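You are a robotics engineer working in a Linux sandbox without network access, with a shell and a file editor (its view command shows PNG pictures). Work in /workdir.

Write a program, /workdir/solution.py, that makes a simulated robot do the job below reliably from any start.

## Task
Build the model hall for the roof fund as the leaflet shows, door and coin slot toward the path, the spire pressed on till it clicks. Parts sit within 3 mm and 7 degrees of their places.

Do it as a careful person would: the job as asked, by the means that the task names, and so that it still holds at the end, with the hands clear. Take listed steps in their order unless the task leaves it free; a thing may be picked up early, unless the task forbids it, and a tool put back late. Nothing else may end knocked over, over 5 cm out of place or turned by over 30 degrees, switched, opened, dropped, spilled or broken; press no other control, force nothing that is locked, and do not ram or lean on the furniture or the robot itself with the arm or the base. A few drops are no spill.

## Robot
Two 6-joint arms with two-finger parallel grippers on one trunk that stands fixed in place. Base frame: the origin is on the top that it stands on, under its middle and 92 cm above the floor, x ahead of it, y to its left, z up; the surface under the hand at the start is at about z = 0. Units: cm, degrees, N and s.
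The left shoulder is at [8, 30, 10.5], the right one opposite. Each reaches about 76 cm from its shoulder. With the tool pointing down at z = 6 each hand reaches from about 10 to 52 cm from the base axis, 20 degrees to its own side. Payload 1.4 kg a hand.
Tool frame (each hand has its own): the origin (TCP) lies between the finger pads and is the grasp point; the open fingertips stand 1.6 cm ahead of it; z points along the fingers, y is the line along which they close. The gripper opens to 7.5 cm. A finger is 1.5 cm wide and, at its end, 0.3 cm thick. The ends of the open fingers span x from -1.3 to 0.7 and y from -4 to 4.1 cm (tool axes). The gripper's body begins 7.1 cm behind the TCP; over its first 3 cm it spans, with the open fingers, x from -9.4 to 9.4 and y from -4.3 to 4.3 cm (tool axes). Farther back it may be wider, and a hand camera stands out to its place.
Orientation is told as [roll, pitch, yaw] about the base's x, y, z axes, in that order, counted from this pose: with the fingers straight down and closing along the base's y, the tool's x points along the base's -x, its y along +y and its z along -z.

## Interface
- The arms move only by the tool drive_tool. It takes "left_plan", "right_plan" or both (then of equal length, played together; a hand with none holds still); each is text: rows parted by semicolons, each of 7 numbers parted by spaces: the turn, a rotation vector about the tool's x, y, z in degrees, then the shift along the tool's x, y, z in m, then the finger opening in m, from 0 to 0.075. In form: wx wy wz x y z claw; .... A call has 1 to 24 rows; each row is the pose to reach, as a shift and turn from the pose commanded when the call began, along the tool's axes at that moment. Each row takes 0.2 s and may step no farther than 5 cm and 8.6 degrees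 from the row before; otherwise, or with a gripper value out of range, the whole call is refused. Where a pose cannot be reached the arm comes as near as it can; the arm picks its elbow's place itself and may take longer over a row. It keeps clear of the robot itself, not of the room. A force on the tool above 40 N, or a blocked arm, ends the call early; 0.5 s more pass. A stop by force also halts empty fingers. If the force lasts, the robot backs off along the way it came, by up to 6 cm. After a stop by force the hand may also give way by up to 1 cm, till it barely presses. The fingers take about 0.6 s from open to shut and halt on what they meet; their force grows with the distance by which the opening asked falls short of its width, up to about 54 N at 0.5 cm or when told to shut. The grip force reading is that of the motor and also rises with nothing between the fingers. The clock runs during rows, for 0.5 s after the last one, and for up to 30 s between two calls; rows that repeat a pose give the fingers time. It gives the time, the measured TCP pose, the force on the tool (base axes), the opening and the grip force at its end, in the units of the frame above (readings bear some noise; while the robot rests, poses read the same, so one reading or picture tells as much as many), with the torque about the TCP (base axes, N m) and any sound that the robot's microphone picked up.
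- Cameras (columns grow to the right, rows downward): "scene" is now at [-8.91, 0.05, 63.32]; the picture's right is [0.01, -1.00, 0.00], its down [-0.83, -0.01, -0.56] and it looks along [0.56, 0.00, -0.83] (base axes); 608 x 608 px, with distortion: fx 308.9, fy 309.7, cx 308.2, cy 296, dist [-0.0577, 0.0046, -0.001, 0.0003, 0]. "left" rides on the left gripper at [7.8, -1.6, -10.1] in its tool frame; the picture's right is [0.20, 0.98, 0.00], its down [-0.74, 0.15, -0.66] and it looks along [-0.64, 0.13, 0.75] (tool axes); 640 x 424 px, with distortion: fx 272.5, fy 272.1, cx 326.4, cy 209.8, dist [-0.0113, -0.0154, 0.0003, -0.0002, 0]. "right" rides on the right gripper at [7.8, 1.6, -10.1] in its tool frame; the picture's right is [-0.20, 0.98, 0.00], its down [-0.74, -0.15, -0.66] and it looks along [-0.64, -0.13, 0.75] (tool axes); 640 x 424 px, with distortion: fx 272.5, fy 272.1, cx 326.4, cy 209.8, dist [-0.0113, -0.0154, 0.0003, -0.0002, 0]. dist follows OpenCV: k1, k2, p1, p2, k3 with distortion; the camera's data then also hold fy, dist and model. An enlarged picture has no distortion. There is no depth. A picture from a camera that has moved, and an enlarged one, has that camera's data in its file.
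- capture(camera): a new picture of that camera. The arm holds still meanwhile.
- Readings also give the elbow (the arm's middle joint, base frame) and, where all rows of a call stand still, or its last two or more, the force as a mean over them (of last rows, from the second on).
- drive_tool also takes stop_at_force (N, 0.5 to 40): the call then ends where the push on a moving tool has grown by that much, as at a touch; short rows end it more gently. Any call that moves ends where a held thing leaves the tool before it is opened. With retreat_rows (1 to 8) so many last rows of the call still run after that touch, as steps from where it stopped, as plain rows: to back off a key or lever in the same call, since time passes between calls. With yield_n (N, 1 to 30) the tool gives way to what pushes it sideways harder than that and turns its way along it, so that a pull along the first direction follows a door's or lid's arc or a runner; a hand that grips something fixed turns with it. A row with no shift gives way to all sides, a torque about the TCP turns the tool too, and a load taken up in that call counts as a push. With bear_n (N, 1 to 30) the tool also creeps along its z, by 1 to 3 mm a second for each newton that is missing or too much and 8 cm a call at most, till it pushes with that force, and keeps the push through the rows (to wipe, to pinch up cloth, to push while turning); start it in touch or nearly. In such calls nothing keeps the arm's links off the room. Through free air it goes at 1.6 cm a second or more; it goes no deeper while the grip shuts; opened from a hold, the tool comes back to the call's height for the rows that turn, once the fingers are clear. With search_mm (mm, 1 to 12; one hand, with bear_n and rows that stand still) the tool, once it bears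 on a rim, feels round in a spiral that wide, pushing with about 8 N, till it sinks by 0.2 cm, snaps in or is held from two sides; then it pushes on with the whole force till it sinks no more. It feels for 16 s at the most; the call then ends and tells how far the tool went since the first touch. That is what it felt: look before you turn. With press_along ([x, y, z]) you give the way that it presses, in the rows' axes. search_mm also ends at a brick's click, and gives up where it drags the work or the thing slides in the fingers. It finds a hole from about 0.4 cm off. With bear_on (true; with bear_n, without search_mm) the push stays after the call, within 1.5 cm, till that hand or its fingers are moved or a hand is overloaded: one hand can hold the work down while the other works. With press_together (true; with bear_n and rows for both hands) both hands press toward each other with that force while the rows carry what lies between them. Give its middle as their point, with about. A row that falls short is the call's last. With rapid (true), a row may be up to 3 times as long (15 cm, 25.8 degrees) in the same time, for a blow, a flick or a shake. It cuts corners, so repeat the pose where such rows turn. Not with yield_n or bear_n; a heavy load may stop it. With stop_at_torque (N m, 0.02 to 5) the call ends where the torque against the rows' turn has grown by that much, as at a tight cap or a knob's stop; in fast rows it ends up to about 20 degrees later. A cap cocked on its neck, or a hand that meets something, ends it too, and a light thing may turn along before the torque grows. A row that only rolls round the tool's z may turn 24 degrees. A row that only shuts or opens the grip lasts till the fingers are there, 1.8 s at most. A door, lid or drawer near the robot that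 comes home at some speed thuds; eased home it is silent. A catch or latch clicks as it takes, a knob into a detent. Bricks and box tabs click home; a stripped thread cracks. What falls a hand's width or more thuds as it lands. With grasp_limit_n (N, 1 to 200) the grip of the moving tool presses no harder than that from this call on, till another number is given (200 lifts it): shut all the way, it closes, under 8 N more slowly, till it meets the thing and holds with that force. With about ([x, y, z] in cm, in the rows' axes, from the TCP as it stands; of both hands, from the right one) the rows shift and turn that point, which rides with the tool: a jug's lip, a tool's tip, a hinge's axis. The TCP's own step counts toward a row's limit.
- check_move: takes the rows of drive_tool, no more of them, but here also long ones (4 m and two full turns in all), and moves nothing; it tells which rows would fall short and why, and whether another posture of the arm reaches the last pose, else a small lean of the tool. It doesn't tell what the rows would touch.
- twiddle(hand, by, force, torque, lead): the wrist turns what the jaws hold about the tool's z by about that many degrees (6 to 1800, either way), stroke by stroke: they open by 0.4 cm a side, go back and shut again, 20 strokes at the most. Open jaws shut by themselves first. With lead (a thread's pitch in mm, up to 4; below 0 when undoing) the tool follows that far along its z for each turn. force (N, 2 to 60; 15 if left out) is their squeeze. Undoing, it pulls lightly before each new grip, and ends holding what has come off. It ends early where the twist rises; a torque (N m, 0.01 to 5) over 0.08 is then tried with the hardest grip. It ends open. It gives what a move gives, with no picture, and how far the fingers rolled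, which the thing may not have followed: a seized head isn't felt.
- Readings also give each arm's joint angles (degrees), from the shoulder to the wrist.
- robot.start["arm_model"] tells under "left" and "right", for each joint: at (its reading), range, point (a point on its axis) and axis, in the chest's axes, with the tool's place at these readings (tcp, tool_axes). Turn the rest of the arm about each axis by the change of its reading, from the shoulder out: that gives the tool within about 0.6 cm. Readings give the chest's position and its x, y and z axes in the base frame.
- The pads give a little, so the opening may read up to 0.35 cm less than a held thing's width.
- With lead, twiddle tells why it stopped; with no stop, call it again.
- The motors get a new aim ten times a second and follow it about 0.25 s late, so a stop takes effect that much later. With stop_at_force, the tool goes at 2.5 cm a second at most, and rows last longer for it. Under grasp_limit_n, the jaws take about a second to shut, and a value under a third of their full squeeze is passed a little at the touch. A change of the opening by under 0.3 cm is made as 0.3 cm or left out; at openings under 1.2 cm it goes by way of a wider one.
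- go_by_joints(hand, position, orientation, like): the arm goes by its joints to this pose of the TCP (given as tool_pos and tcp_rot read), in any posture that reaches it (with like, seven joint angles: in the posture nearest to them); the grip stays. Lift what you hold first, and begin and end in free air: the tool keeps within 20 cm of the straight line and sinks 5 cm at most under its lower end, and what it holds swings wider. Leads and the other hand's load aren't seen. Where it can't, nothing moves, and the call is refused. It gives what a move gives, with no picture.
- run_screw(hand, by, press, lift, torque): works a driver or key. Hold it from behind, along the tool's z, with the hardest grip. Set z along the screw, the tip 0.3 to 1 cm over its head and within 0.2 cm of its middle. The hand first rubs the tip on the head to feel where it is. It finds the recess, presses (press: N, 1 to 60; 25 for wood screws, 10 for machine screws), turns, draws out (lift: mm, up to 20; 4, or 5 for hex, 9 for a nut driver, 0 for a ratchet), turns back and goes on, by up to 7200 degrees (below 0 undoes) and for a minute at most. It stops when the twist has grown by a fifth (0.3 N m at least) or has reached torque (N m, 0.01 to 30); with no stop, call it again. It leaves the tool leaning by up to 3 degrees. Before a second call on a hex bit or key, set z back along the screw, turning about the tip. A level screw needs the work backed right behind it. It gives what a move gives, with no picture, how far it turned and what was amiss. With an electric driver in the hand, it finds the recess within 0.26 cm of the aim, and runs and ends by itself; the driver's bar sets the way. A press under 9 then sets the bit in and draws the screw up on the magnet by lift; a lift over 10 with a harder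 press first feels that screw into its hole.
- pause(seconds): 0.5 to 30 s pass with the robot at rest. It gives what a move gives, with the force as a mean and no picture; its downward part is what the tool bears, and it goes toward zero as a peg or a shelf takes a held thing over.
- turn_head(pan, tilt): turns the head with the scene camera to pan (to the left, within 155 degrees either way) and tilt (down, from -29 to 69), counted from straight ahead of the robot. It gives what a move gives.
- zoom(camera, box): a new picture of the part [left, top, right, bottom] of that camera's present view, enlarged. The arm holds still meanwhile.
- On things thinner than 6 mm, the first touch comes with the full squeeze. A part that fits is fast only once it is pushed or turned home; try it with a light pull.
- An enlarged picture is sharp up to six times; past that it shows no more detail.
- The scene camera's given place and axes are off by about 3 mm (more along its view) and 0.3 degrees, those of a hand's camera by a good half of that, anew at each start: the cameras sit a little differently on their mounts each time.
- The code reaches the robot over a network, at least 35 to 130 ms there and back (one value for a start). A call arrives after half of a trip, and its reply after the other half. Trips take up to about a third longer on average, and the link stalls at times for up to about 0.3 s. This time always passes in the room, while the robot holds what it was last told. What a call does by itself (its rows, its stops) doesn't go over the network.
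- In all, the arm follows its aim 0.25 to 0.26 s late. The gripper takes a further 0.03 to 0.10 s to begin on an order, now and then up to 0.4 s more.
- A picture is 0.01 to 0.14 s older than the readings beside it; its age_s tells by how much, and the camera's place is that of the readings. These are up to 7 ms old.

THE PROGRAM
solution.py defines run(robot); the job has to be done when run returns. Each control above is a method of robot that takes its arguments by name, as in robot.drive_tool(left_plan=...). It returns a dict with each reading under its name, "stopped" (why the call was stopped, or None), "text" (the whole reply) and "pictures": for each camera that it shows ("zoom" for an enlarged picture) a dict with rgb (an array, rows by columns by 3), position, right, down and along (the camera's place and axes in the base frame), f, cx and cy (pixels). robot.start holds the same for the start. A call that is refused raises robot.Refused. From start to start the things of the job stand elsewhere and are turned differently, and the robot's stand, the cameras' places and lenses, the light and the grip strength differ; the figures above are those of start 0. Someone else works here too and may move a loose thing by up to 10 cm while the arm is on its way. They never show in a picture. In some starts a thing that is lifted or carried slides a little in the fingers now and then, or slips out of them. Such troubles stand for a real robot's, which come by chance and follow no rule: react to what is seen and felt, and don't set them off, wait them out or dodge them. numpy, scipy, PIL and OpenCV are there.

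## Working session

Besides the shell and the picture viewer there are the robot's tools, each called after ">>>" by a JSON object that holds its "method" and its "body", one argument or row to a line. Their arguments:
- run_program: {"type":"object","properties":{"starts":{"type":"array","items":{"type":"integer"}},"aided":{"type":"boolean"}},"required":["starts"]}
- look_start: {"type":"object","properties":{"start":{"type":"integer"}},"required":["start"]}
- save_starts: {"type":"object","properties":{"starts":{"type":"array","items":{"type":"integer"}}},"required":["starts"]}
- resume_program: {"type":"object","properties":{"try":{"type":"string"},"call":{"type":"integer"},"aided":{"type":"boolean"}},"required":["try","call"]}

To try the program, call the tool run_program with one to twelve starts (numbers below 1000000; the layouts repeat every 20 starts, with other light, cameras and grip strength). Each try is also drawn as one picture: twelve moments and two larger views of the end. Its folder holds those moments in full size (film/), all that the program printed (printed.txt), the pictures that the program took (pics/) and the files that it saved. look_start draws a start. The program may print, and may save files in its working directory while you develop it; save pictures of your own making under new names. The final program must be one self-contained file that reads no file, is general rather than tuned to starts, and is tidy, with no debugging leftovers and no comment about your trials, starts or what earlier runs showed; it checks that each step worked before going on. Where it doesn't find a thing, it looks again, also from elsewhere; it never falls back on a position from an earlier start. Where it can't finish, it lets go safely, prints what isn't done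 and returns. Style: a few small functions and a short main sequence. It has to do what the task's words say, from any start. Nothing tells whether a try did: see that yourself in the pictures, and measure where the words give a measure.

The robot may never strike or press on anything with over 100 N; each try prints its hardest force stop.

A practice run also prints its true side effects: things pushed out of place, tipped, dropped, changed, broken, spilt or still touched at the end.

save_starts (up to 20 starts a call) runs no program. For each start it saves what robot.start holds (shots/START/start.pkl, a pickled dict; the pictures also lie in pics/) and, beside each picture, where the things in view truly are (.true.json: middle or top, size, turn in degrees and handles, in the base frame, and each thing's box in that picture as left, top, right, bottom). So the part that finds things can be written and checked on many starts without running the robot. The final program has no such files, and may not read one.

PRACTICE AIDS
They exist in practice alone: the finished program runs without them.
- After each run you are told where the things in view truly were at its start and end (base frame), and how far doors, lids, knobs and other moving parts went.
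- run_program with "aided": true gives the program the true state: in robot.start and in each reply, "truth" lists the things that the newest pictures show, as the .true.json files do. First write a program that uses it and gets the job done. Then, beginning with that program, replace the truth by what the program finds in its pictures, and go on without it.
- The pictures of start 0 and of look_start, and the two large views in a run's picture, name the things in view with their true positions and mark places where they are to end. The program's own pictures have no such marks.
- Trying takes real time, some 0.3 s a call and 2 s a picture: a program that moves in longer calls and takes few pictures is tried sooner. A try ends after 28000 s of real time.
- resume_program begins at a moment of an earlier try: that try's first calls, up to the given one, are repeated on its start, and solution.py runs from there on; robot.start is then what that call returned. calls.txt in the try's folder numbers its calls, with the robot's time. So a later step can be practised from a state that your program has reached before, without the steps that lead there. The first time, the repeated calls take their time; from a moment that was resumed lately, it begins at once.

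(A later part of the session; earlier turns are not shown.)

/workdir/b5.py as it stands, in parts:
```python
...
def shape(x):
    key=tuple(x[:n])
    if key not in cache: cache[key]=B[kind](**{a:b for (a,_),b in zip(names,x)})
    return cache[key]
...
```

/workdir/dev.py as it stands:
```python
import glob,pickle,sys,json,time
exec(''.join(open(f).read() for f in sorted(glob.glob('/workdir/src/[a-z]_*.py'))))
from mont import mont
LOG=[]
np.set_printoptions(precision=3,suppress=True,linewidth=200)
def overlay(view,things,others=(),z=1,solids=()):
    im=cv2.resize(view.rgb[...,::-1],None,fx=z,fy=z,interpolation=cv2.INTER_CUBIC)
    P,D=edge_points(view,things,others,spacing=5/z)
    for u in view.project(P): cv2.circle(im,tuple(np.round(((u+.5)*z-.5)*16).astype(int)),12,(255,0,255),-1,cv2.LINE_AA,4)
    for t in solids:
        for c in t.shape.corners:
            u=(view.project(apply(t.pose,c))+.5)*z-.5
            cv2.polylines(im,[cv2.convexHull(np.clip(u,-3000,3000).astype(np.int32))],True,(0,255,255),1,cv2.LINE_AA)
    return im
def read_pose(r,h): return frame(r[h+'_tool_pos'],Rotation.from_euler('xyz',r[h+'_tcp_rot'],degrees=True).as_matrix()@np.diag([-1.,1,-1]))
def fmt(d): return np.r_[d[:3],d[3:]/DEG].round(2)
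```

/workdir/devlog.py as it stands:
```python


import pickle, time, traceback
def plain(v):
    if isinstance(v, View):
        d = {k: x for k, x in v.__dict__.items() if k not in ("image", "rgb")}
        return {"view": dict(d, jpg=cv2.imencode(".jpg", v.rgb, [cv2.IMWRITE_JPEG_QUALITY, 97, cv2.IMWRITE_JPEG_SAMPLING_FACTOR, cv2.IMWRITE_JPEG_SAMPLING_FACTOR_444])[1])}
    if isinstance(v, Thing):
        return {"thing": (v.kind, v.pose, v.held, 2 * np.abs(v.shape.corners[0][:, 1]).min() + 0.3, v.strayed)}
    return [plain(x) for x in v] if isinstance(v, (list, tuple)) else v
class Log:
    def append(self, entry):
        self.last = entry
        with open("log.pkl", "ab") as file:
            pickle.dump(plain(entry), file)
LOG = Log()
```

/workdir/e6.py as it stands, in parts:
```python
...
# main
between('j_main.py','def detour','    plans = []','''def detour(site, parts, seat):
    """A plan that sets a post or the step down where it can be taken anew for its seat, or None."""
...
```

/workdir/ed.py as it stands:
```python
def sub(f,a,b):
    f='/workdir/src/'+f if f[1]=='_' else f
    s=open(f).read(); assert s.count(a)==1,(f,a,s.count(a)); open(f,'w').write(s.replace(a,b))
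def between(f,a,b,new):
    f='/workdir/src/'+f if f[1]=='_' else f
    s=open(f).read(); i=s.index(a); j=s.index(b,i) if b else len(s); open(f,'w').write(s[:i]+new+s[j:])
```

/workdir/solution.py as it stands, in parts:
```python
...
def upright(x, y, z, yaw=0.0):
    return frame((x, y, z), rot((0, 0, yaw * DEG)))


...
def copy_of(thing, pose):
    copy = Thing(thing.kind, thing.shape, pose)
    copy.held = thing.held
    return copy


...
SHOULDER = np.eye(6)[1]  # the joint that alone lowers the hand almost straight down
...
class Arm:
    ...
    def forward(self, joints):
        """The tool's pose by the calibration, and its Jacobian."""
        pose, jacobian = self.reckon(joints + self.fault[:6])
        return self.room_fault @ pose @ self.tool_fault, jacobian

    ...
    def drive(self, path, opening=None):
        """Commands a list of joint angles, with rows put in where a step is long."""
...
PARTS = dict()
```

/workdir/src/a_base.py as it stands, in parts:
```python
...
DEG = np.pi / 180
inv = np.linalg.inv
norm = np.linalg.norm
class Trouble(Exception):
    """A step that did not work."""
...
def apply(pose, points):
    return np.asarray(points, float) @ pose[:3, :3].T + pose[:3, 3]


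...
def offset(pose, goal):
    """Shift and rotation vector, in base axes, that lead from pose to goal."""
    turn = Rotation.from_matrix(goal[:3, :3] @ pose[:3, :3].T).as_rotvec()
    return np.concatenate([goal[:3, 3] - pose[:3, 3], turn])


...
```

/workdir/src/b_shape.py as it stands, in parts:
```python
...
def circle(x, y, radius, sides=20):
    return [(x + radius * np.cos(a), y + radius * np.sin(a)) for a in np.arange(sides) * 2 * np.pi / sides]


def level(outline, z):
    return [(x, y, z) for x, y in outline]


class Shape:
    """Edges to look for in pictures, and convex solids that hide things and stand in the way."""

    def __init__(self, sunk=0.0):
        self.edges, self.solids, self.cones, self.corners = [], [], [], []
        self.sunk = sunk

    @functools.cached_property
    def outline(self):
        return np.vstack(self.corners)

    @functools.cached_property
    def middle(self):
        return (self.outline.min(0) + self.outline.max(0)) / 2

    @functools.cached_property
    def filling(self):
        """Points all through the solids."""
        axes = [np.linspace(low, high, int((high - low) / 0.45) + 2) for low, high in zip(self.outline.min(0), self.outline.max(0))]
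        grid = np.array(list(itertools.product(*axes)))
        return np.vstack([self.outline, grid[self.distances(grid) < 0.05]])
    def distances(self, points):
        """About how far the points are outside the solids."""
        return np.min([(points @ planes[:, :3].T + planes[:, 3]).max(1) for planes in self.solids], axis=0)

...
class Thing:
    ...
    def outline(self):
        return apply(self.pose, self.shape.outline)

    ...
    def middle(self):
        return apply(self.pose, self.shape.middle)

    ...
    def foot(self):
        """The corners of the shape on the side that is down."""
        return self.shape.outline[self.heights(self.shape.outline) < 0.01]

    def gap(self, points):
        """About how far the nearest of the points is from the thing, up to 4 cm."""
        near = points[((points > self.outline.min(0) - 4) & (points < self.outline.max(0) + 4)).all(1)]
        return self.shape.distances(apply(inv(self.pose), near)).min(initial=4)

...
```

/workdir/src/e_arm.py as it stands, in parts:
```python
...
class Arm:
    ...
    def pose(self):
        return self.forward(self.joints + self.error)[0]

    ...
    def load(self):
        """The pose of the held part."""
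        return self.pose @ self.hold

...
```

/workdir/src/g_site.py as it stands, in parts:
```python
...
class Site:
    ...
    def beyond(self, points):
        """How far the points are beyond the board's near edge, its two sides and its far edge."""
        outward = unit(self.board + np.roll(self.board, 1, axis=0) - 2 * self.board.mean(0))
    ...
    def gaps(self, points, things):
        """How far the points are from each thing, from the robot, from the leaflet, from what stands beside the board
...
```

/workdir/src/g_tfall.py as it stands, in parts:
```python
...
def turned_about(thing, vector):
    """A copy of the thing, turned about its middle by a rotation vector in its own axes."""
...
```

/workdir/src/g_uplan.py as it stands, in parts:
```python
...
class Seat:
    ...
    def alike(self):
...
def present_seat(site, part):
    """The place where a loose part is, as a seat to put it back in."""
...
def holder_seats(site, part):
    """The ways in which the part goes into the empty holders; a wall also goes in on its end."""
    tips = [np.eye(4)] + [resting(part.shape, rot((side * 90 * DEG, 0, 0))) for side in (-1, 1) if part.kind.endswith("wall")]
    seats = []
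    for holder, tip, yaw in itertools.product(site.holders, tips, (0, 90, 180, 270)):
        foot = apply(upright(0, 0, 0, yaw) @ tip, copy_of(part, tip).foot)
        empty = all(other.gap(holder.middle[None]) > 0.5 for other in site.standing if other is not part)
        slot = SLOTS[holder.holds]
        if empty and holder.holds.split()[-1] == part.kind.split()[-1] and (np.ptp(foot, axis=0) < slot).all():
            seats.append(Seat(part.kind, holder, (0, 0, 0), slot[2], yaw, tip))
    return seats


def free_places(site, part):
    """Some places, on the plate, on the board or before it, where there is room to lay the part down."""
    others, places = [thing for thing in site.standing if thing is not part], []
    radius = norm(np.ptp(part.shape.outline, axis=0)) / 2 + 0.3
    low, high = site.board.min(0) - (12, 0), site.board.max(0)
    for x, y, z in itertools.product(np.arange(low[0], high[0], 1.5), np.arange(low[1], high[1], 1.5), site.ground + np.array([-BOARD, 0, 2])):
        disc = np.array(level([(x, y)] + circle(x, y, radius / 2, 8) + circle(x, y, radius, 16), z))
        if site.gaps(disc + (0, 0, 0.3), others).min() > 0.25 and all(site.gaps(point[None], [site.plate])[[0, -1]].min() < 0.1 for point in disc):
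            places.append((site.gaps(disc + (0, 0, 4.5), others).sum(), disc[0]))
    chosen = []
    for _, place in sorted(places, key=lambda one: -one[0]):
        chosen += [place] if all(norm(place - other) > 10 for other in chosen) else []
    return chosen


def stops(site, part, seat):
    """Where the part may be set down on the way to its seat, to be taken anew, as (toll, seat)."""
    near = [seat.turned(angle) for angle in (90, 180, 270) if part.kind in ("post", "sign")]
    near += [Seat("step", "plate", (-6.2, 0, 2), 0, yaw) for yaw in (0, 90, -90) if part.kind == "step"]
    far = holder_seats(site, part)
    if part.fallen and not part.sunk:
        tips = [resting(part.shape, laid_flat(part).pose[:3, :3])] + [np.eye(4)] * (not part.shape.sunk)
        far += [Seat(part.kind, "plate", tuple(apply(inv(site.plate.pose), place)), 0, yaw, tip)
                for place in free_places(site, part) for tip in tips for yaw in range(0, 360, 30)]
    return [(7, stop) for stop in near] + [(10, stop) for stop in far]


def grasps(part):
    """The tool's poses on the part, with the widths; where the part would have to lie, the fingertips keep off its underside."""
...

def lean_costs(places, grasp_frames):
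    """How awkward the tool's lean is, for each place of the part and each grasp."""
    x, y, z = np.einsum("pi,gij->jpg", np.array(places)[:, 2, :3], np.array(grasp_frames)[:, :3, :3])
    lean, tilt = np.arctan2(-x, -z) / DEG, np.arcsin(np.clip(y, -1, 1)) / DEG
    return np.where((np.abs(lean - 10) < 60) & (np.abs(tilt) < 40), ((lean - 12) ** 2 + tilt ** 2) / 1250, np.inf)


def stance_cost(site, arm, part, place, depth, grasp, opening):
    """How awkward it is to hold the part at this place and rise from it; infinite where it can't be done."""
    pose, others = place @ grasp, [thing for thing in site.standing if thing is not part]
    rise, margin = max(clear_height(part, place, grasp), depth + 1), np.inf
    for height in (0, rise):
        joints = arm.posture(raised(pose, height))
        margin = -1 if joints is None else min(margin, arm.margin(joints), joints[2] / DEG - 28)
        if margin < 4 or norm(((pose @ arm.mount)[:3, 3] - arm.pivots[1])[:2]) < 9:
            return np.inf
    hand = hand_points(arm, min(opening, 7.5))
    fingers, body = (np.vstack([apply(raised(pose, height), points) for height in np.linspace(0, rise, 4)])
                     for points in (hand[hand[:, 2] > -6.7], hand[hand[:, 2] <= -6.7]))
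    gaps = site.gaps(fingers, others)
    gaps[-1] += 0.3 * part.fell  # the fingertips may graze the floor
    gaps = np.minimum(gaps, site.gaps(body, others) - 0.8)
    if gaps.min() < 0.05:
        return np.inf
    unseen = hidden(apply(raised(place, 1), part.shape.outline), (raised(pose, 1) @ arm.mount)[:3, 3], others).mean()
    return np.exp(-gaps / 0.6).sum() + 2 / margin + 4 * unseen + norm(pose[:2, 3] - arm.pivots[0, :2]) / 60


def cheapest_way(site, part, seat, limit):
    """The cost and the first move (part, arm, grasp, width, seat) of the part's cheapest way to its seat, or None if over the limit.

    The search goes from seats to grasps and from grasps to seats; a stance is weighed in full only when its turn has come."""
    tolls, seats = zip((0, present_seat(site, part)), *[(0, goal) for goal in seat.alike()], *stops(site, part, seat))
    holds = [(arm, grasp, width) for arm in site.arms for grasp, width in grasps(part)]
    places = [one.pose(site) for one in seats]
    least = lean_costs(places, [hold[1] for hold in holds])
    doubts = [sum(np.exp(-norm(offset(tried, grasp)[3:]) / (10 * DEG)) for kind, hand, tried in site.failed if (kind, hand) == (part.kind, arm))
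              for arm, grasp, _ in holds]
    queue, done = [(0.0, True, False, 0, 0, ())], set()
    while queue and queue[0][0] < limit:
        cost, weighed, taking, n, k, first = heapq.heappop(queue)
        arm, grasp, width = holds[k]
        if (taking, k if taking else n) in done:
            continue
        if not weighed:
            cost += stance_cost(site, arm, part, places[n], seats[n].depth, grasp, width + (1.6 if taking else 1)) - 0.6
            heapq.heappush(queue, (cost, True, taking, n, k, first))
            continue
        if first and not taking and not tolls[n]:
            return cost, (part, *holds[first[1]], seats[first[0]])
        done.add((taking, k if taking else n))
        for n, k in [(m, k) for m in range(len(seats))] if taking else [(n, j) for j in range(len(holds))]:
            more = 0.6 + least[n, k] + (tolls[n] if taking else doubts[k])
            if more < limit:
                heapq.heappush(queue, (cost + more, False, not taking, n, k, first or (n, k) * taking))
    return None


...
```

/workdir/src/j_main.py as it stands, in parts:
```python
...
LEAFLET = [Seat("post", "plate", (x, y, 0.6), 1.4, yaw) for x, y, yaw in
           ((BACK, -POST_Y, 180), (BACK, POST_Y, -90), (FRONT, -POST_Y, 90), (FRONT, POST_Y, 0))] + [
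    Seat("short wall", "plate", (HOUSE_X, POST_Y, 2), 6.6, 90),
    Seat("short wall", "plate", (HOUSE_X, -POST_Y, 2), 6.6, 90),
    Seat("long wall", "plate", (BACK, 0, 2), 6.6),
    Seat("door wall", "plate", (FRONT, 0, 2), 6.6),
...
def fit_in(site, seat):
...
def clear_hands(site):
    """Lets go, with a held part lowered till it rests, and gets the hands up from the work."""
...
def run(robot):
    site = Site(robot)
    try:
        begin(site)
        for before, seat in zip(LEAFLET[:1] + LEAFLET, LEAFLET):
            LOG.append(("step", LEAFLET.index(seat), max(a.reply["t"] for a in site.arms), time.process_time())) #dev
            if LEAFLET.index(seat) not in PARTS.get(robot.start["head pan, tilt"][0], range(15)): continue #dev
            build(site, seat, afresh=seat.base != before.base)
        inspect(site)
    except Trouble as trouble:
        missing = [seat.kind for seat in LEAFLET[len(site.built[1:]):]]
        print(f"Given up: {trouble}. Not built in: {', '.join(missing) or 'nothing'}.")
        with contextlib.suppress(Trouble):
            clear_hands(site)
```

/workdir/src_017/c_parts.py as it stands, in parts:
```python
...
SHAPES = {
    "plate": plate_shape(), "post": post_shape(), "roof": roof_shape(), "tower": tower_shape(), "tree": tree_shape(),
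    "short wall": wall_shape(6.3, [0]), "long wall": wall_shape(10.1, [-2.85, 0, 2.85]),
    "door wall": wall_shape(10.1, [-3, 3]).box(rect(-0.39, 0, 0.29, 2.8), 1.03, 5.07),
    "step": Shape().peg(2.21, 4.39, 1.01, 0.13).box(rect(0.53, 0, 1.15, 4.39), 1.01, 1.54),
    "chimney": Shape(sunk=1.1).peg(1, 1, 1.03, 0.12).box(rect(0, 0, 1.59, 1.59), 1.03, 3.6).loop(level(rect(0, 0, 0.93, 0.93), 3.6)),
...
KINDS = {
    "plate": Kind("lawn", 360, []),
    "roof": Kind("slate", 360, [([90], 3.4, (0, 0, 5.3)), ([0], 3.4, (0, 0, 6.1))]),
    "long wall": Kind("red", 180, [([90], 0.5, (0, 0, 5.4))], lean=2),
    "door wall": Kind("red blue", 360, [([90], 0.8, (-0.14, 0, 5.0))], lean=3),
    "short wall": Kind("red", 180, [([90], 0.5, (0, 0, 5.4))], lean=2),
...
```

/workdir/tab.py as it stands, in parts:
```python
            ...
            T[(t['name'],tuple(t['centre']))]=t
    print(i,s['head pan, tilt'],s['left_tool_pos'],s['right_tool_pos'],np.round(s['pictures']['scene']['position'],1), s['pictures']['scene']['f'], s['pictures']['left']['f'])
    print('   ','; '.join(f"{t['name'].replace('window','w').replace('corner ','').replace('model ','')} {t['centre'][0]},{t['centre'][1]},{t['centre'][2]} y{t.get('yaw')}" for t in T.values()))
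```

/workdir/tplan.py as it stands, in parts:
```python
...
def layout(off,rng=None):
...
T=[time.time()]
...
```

```bash
cd /workdir && cat > t17.py <<'E'
from tplan import *
D=pickle.load(open('drops.pkl','rb')); first=pickle.load(open('first.pkl','rb'))
R={**pickle.load(open('pics/d0.pkl','rb')),**pickle.load(open('pics/d1.pkl','rb'))}
OFF={0:(0,0),1:(0,-10),2:(0,0),4:(0,5),6:(0,0),7:(0,0),9:(-5,5),11:(-5,10)}
for i in eval(sys.argv[1]):
    s,_,e=D[i]; kind=str(e[1]); S=layout(np.array(OFF[s])); conv=S.plate.pose@inv(first[s][0][1])
    stay=[conv@t['thing'][1] for t in e[5] if t['thing'][0]==kind]
    p=[q for q in S.loose if q.kind==kind and all(norm(q.pose[:3,3]-P[:3,3])>1 for P in stay)][0]
    p.pose=conv@R[i]; p.sunk=0; p.fell=True
    if KINDS[kind].period==1: p.pose=turned_about(p,(0,0,np.arctan2(p.pose[2,1],p.pose[2,0]))).pose
    print(i,kind,p.middle.round(),p.pose[2,:3].round(2),flush=True)
    for seat in LEAFLET:
        other=[q for q in S.loose if q.kind==seat.kind and q is not p]
        if other:
            other[0].pose=seat.pose(S); S.loose.remove(other[0]); S.built.append(other[0]); continue
        T[0]=time.time()
        try: fit_in(S,seat)
        except Trouble as e: print('   !!!!',e,'%.0fs'%(time.time()-T[0]))
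        break
E
export OMP_NUM_THREADS=1 OPENBLAS_NUM_THREADS=1
timeout 570 python3 t17.py "[0,8,15,23,31,38,46,54,1,9,16,24,32,39,47]" > o1.txt 2>&1 & timeout 570 python3 t17.py "[6,13,21,36,52,3,10,49,4,11,35,22,30]"; wait; cat o1.txt
```

```text
6 sign [ 19. -17.   2.] [-0.9  -0.   -0.43]
   sign       31.5 r w4.0 lean -6->19 yaw 147->-3 to d0.0 [  8. -13.   0.] 98s
   sign       33.7 l w4.0 lean 14->14 yaw -3->177 to d0.0 [ 8. 16.  0.] 105s
   sign       21.1 l w4.0 lean -36->54 yaw 177->-90 to holder [ 24. -22.   5.] 106s
   sign       4.3 r w4.0 lean -8->-8 yaw 90->180 to d1.5 [24. -1.  5.] 1s
13 sign [ 26. -32.   3.] [-0.94  0.01 -0.35]
   sign       19.2 r w4.0 lean -1->19 yaw 1->-179 to d0.0 [  8. -15.   0.] 38s
   sign       6.7 r w4.0 lean -31->59 yaw -179->-0 to d1.5 [ 24. -11.   5.] 12s
21 sign [ 13. -23.   0.] [-1.    0.    0.01]
   sign       21.9 r w4.0 lean -21->69 yaw 7->-0 to holder [ 24. -22.   5.] 48s
   sign       5.0 r w4.0 lean 28->28 yaw -0->-0 to d1.5 [24. -1.  5.] 1s
36 sign [ 20. -22.   2.] [-0.78  0.47 -0.42]
   sign       34.4 l w4.0 lean 10->39 yaw -141->-164 to d0.0 [  8. -13.   0.] 81s
0 post [13. -7.  1.] [ 0.    1.   -0.02]
   post       16.9 r w1.8 lean 42->-49 yaw 70->180 to d1.4 [28. 11.  7.] 61s
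   post       2.8 l w1.8 lean 16->16 yaw -0->-90 to d1.4 [28. 11.  7.] 1s
8 post [ 26. -24.   4.] [ 0.55 -0.83 -0.07]
   post       17.5 r w1.8 lean -31->64 yaw 141->-0 to d1.4 [28.  1.  7.] 46s
   post       3.1 l w1.8 lean 16->16 yaw -90->-0 to d1.4 [28.  1.  7.] 1s
15 post [ 25. -11.   5.] [ 0.86 -0.44 -0.26]
   post       18.6 l w1.8 lean -38->69 yaw -151->-90 to d1.4 [28. 11.  7.] 60s
   post       2.8 l w1.8 lean 16->16 yaw -0->-90 to d1.4 [28. 11.  7.] 1s
23 post [15. -4.  1.] [-0.99  0.12  0.01]
   post       18.7 l w1.8 lean 6->6 yaw 11->-19 to d0.0 [ 8. 10.  1.] 50s
   post       5.8 l w1.8 lean -36->54 yaw 161->-0 to d1.4 [28. 16.  7.] 9s
31 post [ 26. -17.   4.] [ 0.44  0.85 -0.29]
   post       19.8 r w1.8 lean 25->6 yaw 18->-7 to d0.0 [ 12. -16.   1.] 53s
   post       6.9 l w1.8 lean -31->59 yaw 173->-90 to d1.4 [28. 11.  7.] 9s
38 post [ 27. -20.   3.] [-1. -0. -0.]
   !!!! no way was found to bring the post to its place 25s
46 post [ 9. -3.  2.] [-0.95  0.23  0.21]
   !!!! no way was found to bring the post to its place 24s
54 post [ 14. -11.   3.] [-0.91  0.26 -0.32]
   post       18.2 l w1.8 lean 10->-9 yaw 15->-13 to d0.0 [ 3. 14.  1.] 47s
   post       5.5 l w1.8 lean -31->59 yaw 167->-0 to d1.4 [23. 21.  7.] 8s
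1 door wall [25. 25.  3.] [0.94 0.04 0.33]
   door wall  36.8 l w6.5 lean 14->16 yaw -84->-114 to d0.0 [9. 8. 0.] 108s
```

```bash
cd /workdir && python3 - <<'E'
from ed import *
between('g_uplan.py','def free_places','def stops','''def free_places(site, part):
    """Some places, on the plate, on the board or just before it, where there is room to lay the part down."""
    others, places = [thing for thing in site.standing if thing is not part], []
    radius = norm(np.ptp(part.shape.outline, axis=0)) / 2 + 0.2
    disc = np.array(level([(0, 0)] + circle(0, 0, radius / 2, 8) + circle(0, 0, radius, 16), 0))
    (near, right), (far, left) = site.board.min(0), site.board.max(0)
    for x, y in itertools.product(np.arange(near - 7.5, far, 1.5), np.arange(right, left, 1.5)):
        points = disc + (x, y, site.plate.middle[2])
        heights = site.ground + np.select([site.plate.shape.distances(apply(inv(site.plate.pose), points)) < 0,
                                           site.beyond(points).max(1) < 0], [2, 0], -BOARD)
        points[:, 2] = heights
        if not np.ptp(heights) and site.gaps(points + (0, 0, 0.3), others).min() > 0.25:
            places.append((site.gaps(points + (0, 0, 5), others).sum() - 0.1 * norm(points[0] - site.plate.middle), points[0]))
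    chosen = []
    for _, place in sorted(places, key=lambda one: -one[0]):
        chosen += [place] if all(norm(place - other) > 9 for other in chosen) else []
    return chosen[:7]


''')
between('g_uplan.py','def lean_costs','def stance_cost','''def lean_costs(seats, places, grasp_frames):
    """How awkward the tool's lean is, for each seat and each grasp; at a socket, the camera must see the part's foot."""
    x, y, z = np.einsum("pi,gij->jpg", np.array(places)[:, 2, :3], np.array(grasp_frames)[:, :3, :3])
    lean, tilt = np.arctan2(-x, -z) / DEG, np.arcsin(np.clip(y, -1, 1)) / DEG
    least = np.array([[-33 if seat.depth else -50] for seat in seats])
    return np.where((least < lean) & (lean < 62) & (np.abs(tilt) < 40), ((lean - 12) ** 2 + tilt ** 2) / 1250, np.inf)


''')
between('g_uplan.py','def cheapest_way',None,'''class Ways:
    """The seats that a part may pass on the way to its own, and the grasps that lead from one to another."""

    def __init__(self, site, part, seat):
        self.site, self.part = site, part
        self.tolls, self.seats = zip((0, present_seat(site, part)), *[(0, goal) for goal in seat.alike()], *stops(site, part, seat))
        self.holds = [(arm, grasp, width) for arm in site.arms for grasp, width in grasps(part)]
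        self.places = [one.pose(site) for one in self.seats]
        self.least = 0.6 + lean_costs(self.seats, self.places, [hold[1] for hold in self.holds])
        self.doubts = [sum(np.exp(-norm(offset(tried, grasp)[3:]) / (10 * DEG)) for kind, hand, tried in site.failed
                           if (kind, hand) == (part.kind, arm)) for arm, grasp, _ in self.holds]

    def steps(self, holding, n, k):
        """The least costs of putting down the part held in grasp k, or else of taking it up from seat n, as (cost, n, k)."""
        if holding:
            return [(self.least[m, k] + self.tolls[m], m, k) for m in np.flatnonzero(self.least[:, k] < np.inf)]
        return [(self.least[n, j] + self.doubts[j], n, j) for j in np.flatnonzero(self.least[n] < np.inf)]

    def surcharge(self, holding, n, k):
        arm, grasp, width = self.holds[k]
        return stance_cost(self.site, arm, self.part, self.places[n], self.seats[n].depth, grasp, width + (1.6 if holding else 1)) - 0.6


def best_move(site, seat):
    """The first move (part, arm, grasp, width, seat) on the cheapest way of any fitting part to the seat.

    The search goes from seats to grasps and from grasps to seats; a stance is weighed in full only when its turn has come."""
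    ways = [Ways(site, part, seat) for part in site.loose if part.kind == seat.kind]
    queue, done = [(0.0, True, p, False, 0, 0, ()) for p in range(len(ways))], set()
    while queue and queue[0][0] < np.inf:
        cost, weighed, p, holding, n, k, first = heapq.heappop(queue)
        if (p, holding, k if holding else n) in done:
            continue
        if not weighed:
            heapq.heappush(queue, (cost + ways[p].surcharge(holding, n, k), True, p, holding, n, k, first))
        elif first and not holding and not ways[p].tolls[n]:
            LOG.append(("plan", cost, (seat.kind, ways[p].holds[first[1]][0].side) + ways[p].holds[first[1]][1:] + (ways[p].places[first[0]],))) #dev
            return ways[p].part, *ways[p].holds[first[1]], ways[p].seats[first[0]]
        else:
            done.add((p, holding, k if holding else n))
            for more, n, k in ways[p].steps(holding, n, k):
                heapq.heappush(queue, (cost + more, False, p, not holding, n, k, first or (n, k) * holding))
    raise Trouble(f"no way was found to bring the {seat.kind} to its place")
''')
sub('b_shape.py','''        near = points[((points > self.outline.min(0) - 4) & (points < self.outline.max(0) + 4)).all(1)]
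        return self.shape.distances(apply(inv(self.pose), near)).min(initial=4)''','''        local = (points - self.pose[:3, 3]) @ self.pose[:3, :3]
        near = local[(np.abs(local - self.shape.middle) < self.shape.size / 2 + 4).all(1)]
        return min(self.shape.distances(near).min(), 4) if len(near) else 4''')
sub('b_shape.py','''    @functools.cached_property
    def filling''','''    @functools.cached_property
    def size(self):
        return np.ptp(self.outline, axis=0)

    @functools.cached_property
    def filling''')
import re,glob
for f in glob.glob('src/*.py'):
    s=open(f).read(); t=re.sub(r'np\.ptp\(((?:part\.|)shape|SHAPES\[kind\])\.outline, axis=0\)',r'\1.size',s)
    if t!=s: open(f,'w').write(t); print(f)
E
export OMP_NUM_THREADS=1 OPENBLAS_NUM_THREADS=1
python3 -m cProfile -s tottime t17.py "[6]" | head -30
```

```text
src/g_uplan.py
src/f_find.py
src/g_tfall.py
6 sign [ 19. -17.   2.] [-0.9  -0.   -0.43]
   sign       31.6 r w4.0 lean -6->19 yaw 147->177 to d0.0 [ 12. -16.   0.] 24s
   sign       19.3 r w4.0 lean -31->59 yaw 177->-0 to holder [ 24. -22.   5.] 21s
   sign       5.0 r w4.0 lean 28->28 yaw -0->-0 to d1.5 [24. -1.  5.] 1s
         40818752 function calls (40804048 primitive calls) in 46.969 seconds

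   Ordered by: internal time

   ncalls  tottime  percall  cumtime  percall filename:lineno(function)
  1744724    6.699    0.000    6.699    0.000 {method 'reduce' of 'numpy.ufunc' objects}
   261536    5.398    0.000   11.982    0.000 <string>:173(gap)
   124280    4.936    0.000   14.474    0.000 <string>:636(reckon)
   749052    3.386    0.000    3.386    0.000 {Rodrigues}
   109458    1.804    0.000    6.109    0.000 <string>:52(offset)
   124316    1.585    0.000    3.159    0.000 numeric.py:2373(isclose)
     1664    1.383    0.001    2.332    0.001 <string>:185(hidden)
    96727    1.305    0.000    2.136    0.000 _linalg.py:2442(lstsq)
   124312    1.232    0.000    4.288    0.000 numeric.py:1556(cross)
   769788    1.104    0.000    1.740    0.000 numeric.py:1420(normalize_axis_tuple)
    41738    0.925    0.000    2.972    0.000 <string>:102(distances)
     4409    0.796    0.000    3.187    0.001 <string>:1004(hand_points)
   373110    0.754    0.000    2.759    0.000 numeric.py:1482(moveaxis)
   792511    0.578    0.000    0.578    0.000 {built-in method numpy.asanyarray}
   429561    0.572    0.000    0.783    0.000 _twodim_base_impl.py:176(eye)
   105822    0.558    0.000    0.844    0.000 function_base.py:26(linspace)
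    14854    0.535    0.000   22.132    0.001 <string>:651(solve)
   497276    0.478    0.000    1.287    0.000 fromnumeric.py:89(_wrapreduction_any_all)
    14854    0.459    0.000   25.064    0.002 <string>:720(posture)
    23560    0.436    0.000    1.171    0.000 <string>:1046(beyond)
   127120    0.413    0.000    0.441    0.000 <string>:42(apply)
```

```bash
cd /workdir && export OMP_NUM_THREADS=1 OPENBLAS_NUM_THREADS=1
timeout 570 python3 t17.py "[0,8,15,23,31,38,46,54,1,9,16,24,32,39,47]" > o1.txt 2>&1 & timeout 570 python3 t17.py "[13,21,36,52,3,10,49,4,11,35,22,30]"; wait; cat o1.txt
```

```text
13 sign [ 26. -32.   3.] [-0.94  0.01 -0.35]
   sign       19.6 r w4.0 lean -6->14 yaw 1->-179 to d0.0 [ 12. -15.   0.] 8s
   sign       6.7 r w4.0 lean -31->59 yaw -179->-0 to d1.5 [ 24. -11.   5.] 1s
21 sign [ 13. -23.   0.] [-1.    0.    0.01]
   sign       34.6 r w4.0 lean -21->-21 yaw 7->-173 to d0.0 [ 12. -16.   0.] 19s
   sign       19.7 r w4.0 lean -31->59 yaw -173->-0 to holder [ 24. -22.   5.] 17s
   sign       5.0 r w4.0 lean 28->28 yaw -0->-0 to d1.5 [24. -1.  5.] 1s
36 sign [ 20. -22.   2.] [-0.78  0.47 -0.42]
   sign       46.8 l w4.0 lean 10->39 yaw -141->-14 to d0.0 [ 12. -16.   0.] 19s
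   sign       31.6 r w4.0 lean 9->9 yaw -14->166 to d0.0 [ 12. -16.   0.] 18s
   sign       19.6 r w4.0 lean -36->54 yaw 166->-0 to holder [ 24. -22.   5.] 17s
   sign       5.0 r w4.0 lean 28->28 yaw -0->-0 to d1.5 [24. -1.  5.] 1s
52 sign [ 13. -16.   0.] [-1.   -0.01  0.  ]
   sign       33.9 l w4.0 lean 14->14 yaw -121->-31 to d0.0 [30. -5.  2.] 20s
   sign       33.6 l w4.0 lean 4->4 yaw -31->149 to d0.0 [ 7. 10.  0.] 22s
   sign       20.5 l w4.0 lean -36->54 yaw 149->-90 to holder [ 19. -17.   5.] 16s
   sign       4.2 r w4.0 lean -8->-8 yaw 90->180 to d1.5 [19.  4.  5.] 1s
3 chimney [44. 18.  3.] [ 0.   -0.96 -0.28]
   chimney    20.4 l w1.6 lean -3->-19 yaw 38->8 to d0.0 [12. 16.  1.] 5s
   chimney    5.3 l w1.6 lean -31->59 yaw -172->-0 to d1.0 [34.  0. 16.] 1s
10 chimney [43.  9.  3.] [-0.   -1.   -0.01]
   chimney    18.7 l w1.6 lean 18->19 yaw -134->-164 to d0.0 [12. 16.  1.] 8s
   chimney    5.7 l w1.6 lean -31->59 yaw -164->-0 to d1.0 [ 34. -10.  16.] 1s
49 chimney [38. 24.  3.] [-0.01 -1.   -0.01]
   chimney    18.7 l w1.6 lean -3->-4 yaw 65->-25 to d0.0 [ 7. 10.  1.] 6s
   chimney    5.5 l w1.6 lean -36->54 yaw 155->-0 to d1.0 [29.  5. 16.] 1s
4 tower [43. 34.  3.] [ 1.    0.01 -0.02]
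   tower      17.5 l w2.6 lean 12->11 yaw -3->-3 to d0.0 [12. 16.  1.] 8s
   tower      5.4 l w2.6 lean -31->59 yaw 177->-90 to d1.0 [32.  5. 18.] 1s
11 tower [40. 20.  3.] [ 0.   -1.   -0.01]
   tower      5.8 l w2.6 lean -32->59 yaw -125->-90 to d1.0 [32. -5. 18.] 1s
35 tower [43. 31.  3.] [ 0.    0.98 -0.17]
   tower      17.4 l w2.6 lean 16->6 yaw -0->-0 to d0.0 [12. 16.  1.] 8s
   tower      5.4 l w2.6 lean -31->59 yaw 180->-90 to d1.0 [32.  5. 18.] 1s
22 tree [ 35. -30.   2.] [ 1.    0.   -0.06]
   tree       18.0 r w3.0 lean 1->4 yaw -46->-166 to d0.0 [12. 16.  1.] 30s
   tree       5.5 l w3.0 lean -31->59 yaw -166->-0 to d1.5 [24. 12.  6.] 2s
30 tree [ 36. -24.   3.] [1.   0.   0.07]
   tree       17.5 r w3.0 lean 7->11 yaw 44->-16 to d0.0 [12. 10.  1.] 26s
   tree       5.4 l w3.0 lean -31->59 yaw 164->-0 to d1.5 [24. 17.  6.] 2s
0 post [13. -7.  1.] [ 0.    1.   -0.02]
   post       18.8 l w1.8 lean 8->9 yaw -110->-170 to d0.0 [12. 16.  1.] 38s
   post       6.4 l w1.8 lean -36->54 yaw -170->-90 to d1.4 [28. 11.  7.] 2s
8 post [ 26. -24.   4.] [ 0.55 -0.83 -0.07]
   post       17.6 r w1.8 lean -36->59 yaw 141->-0 to d1.4 [28.  1.  7.] 29s
   post       3.1 l w1.8 lean 16->16 yaw -90->-0 to d1.4 [28.  1.  7.] 1s
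15 post [ 25. -11.   5.] [ 0.86 -0.44 -0.26]
   post       21.2 l w1.8 lean -48->59 yaw -151->-0 to holder [ 24. -10.   6.] 40s
   post       3.3 l w1.8 lean -4->-4 yaw 180->-0 to d1.4 [28. 11.  7.] 1s
23 post [15. -4.  1.] [-0.99  0.12  0.01]
   post       18.5 l w1.8 lean 6->6 yaw 11->-19 to d0.0 [12. 10.  1.] 34s
   post       5.7 l w1.8 lean -31->59 yaw 161->-0 to d1.4 [28. 16.  7.] 2s
31 post [ 26. -17.   4.] [ 0.44  0.85 -0.29]
   post       20.2 r w1.8 lean 25->6 yaw 18->-7 to d0.0 [ 14. -14.   1.] 31s
   post       7.3 l w1.8 lean -36->54 yaw 173->-90 to d1.4 [28. 11.  7.] 2s
38 post [ 27. -20.   3.] [-1. -0. -0.]
   !!!! no way was found to bring the post to its place 1s
46 post [ 9. -3.  2.] [-0.95  0.23  0.21]
   !!!! no way was found to bring the post to its place 1s
54 post [ 14. -11.   3.] [-0.91  0.26 -0.32]
   post       18.2 l w1.8 lean 10->-9 yaw 15->-13 to d0.0 [ 7. 14.  1.] 30s
   post       5.5 l w1.8 lean -36->54 yaw 167->-0 to d1.4 [23. 21.  7.] 2s
1 door wall [25. 25.  3.] [0.94 0.04 0.33]
   !!!! no way was found to bring the door wall to its place 35s
9 door wall [21. 14.  3.] [ 0.96  0.   -0.27]
   door wall  25.7 l w6.5 lean -31->59 yaw 91->-0 to holder [36. 11.  7.] 46s
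   door wall  9.5 l w0.8 lean -31->59 yaw 90->-90 to d6.6 [28. -5.  7.] 0s
16 long wall [29. 24.  3.] [-1.    0.01 -0.  ]
   !!!! no way was found to bring the long wall to its place 1s
24 door wall [18. 30.  2.] [ 0.87  0.   -0.49]
   !!!! no way was found to bring the door wall to its place 1s
32 long wall [28. 24.  3.] [-1.    0.01 -0.  ]
   !!!! no way was found to bring the long wall to its place 1s
39 door wall [22. 25.  3.] [ 0.96 -0.03 -0.26]
   door wall  36.6 l w6.5 lean -36->56 yaw 98->-0 to holder [30. 25.  7.] 41s
   door wall  20.9 l w0.8 lean 11->11 yaw -90->-90 to holder [36. 21.  7.] 2s
   door wall  9.4 l w0.8 lean -31->59 yaw 90->-90 to d6.6 [28.  5.  7.] 0s
47 long wall [24. 31.  3.] [-0.97  0.01 -0.25]
   !!!! no way was found to bring the long wall to its place 1s
```

```bash
cd /workdir && python3 - <<'E'
from ed import *
sub('g_uplan.py','foot = apply(upright(0, 0, 0, yaw) @ tip, copy_of(part, tip).foot)','corners = apply(upright(0, 0, 0, yaw) @ tip, part.shape.outline)')
sub('g_uplan.py','(np.ptp(foot, axis=0) < slot).all()','(np.ptp(corners[corners[:, 2] < 0.5], axis=0) < slot).all()')
sub('j_main.py','''            if LEAFLET.index(seat) not in PARTS.get(robot.start["head pan, tilt"][0], range(15)): continue #dev
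''','''            if dev_skip(site, seat): continue #dev
''')
E
cat > devrun.py <<'E'

DROP = []
def dev_skip(site, seat):
    key = site.robot.start["left_tool_pos"] + site.robot.start["right_tool_pos"]
    todo, drops = next((job for pos, job in PARTS if norm(np.array(pos) - key) < 0.03), (range(15), DROPS))
    if todo == range(15) and drops == "random":
        rng = np.random.default_rng(int(abs(np.array(key)).sum() * 100))
        drops = [rng.choice([0, 1, 2, 3, 4, 5, 7]), rng.choice([8, 10, 11, 12]), rng.choice([10, 11, 13, 14])]
    DROP[:] = [1] * (LEAFLET.index(seat) in drops)
    return LEAFLET.index(seat) not in todo
_place = place
def place(site, arm, seat, width):
    if DROP:
        DROP.clear()
        h = 3 + 4 * (arm.reply["t"] * 7.3 % 1)
        up = arm.command - SHOULDER * h / -arm.forward(arm.joints)[1][2, 1]
        arm.drive([up])
        with contextlib.suppress(Trouble):
            arm.drive([up - SHOULDER * 8 * DEG], width + 1.5)
        raise Trouble(f"PRACTICE DROP of the {seat.kind}")
    _place(site, arm, seat, width)
_build = build
def build(site, seat, afresh):
    try:
        _build(site, seat, afresh)
    except Trouble as trouble:
        if not PARTS or seat.kind == "post": raise
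        print("FAILED", trouble)
        clear_hands(site)
_run = run
def run(robot):
    try:
        _run(robot)
    except Exception:
        print(traceback.format_exc()[-300:])
        LOG.append(("trouble", traceback.format_exc()))
E
cat > mk.sh <<'E'
#!/bin/bash
# ./mk.sh "{start: (seats, drops)}" "default drops"
cd /workdir; (cat src/[a-z]_*.py devlog.py devrun.py; python3 -c "
import pickle
J=${1:-dict()}
key=lambda s:(lambda r:r['left_tool_pos']+r['right_tool_pos'])(pickle.load(open(f'shots/{s}/start.pkl','rb')))
print('PARTS =',[(key(s),j) for s,j in J.items()])
print('DROPS =',repr(${2:-[]}))") > solution.py; python3 -c "import ast;ast.parse(open('solution.py').read())"
E
./mk.sh "{0:([0,1,2,3],[0]),1:([0,1,2,3],[1]),9:([0,1,2,3],[0]),2:([0,1,2,3],[2]),4:([13,14],[13,14]),6:([13,14],[13,14]),3:([13,14],[13,14]),11:([13,14],[13,14]),7:([1,3,4],[4]),8:([0,2,5],[5]),5:([2,3,7],[7]),10:([2,3,7],[7])}"; tail -c 1300 solution.py
```

```text
"PRACTICE DROP of the {seat.kind}")
    _place(site, arm, seat, width)
_build = build
def build(site, seat, afresh):
    try:
        _build(site, seat, afresh)
    except Trouble as trouble:
        if not PARTS or seat.kind == "post": raise
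        print("FAILED", trouble)
        clear_hands(site)
_run = run
def run(robot):
    try:
        _run(robot)
    except Exception:
        print(traceback.format_exc()[-300:])
        LOG.append(("trouble", traceback.format_exc()))
PARTS = [([39.87, 29.32, 11.59, 39.83, -29.37, 12.34], ([0, 1, 2, 3], [0])), ([39.81, 29.29, 11.3, 39.89, -29.37, 12.12], ([0, 1, 2, 3], [1])), ([39.8, 29.29, 11.3, 39.84, -29.39, 12.07], ([0, 1, 2, 3], [0])), ([39.71, 29.29, 11.21, 39.85, -29.37, 12.1], ([0, 1, 2, 3], [2])), ([39.85, 29.36, 12.14, 39.81, -29.41, 12.16], ([13, 14], [13, 14])), ([39.84, 29.3, 11.82, 39.64, -29.38, 12.56], ([13, 14], [13, 14])), ([39.78, 29.33, 11.25, 39.9, -29.28, 12.11], ([13, 14], [13, 14])), ([39.87, 29.34, 11.26, 39.89, -29.27, 12.14], ([13, 14], [13, 14])), ([39.78, 29.32, 11.28, 39.78, -29.3, 12.19], ([1, 3, 4], [4])), ([39.81, 29.29, 10.66, 39.84, -29.27, 12.66], ([0, 2, 5], [5])), ([39.77, 29.34, 11.3, 39.81, -29.35, 12.14], ([2, 3, 7], [7])), ([39.85, 29.34, 11.03, 39.9, -29.41, 12.62], ([2, 3, 7], [7]))]
DROPS = []
```

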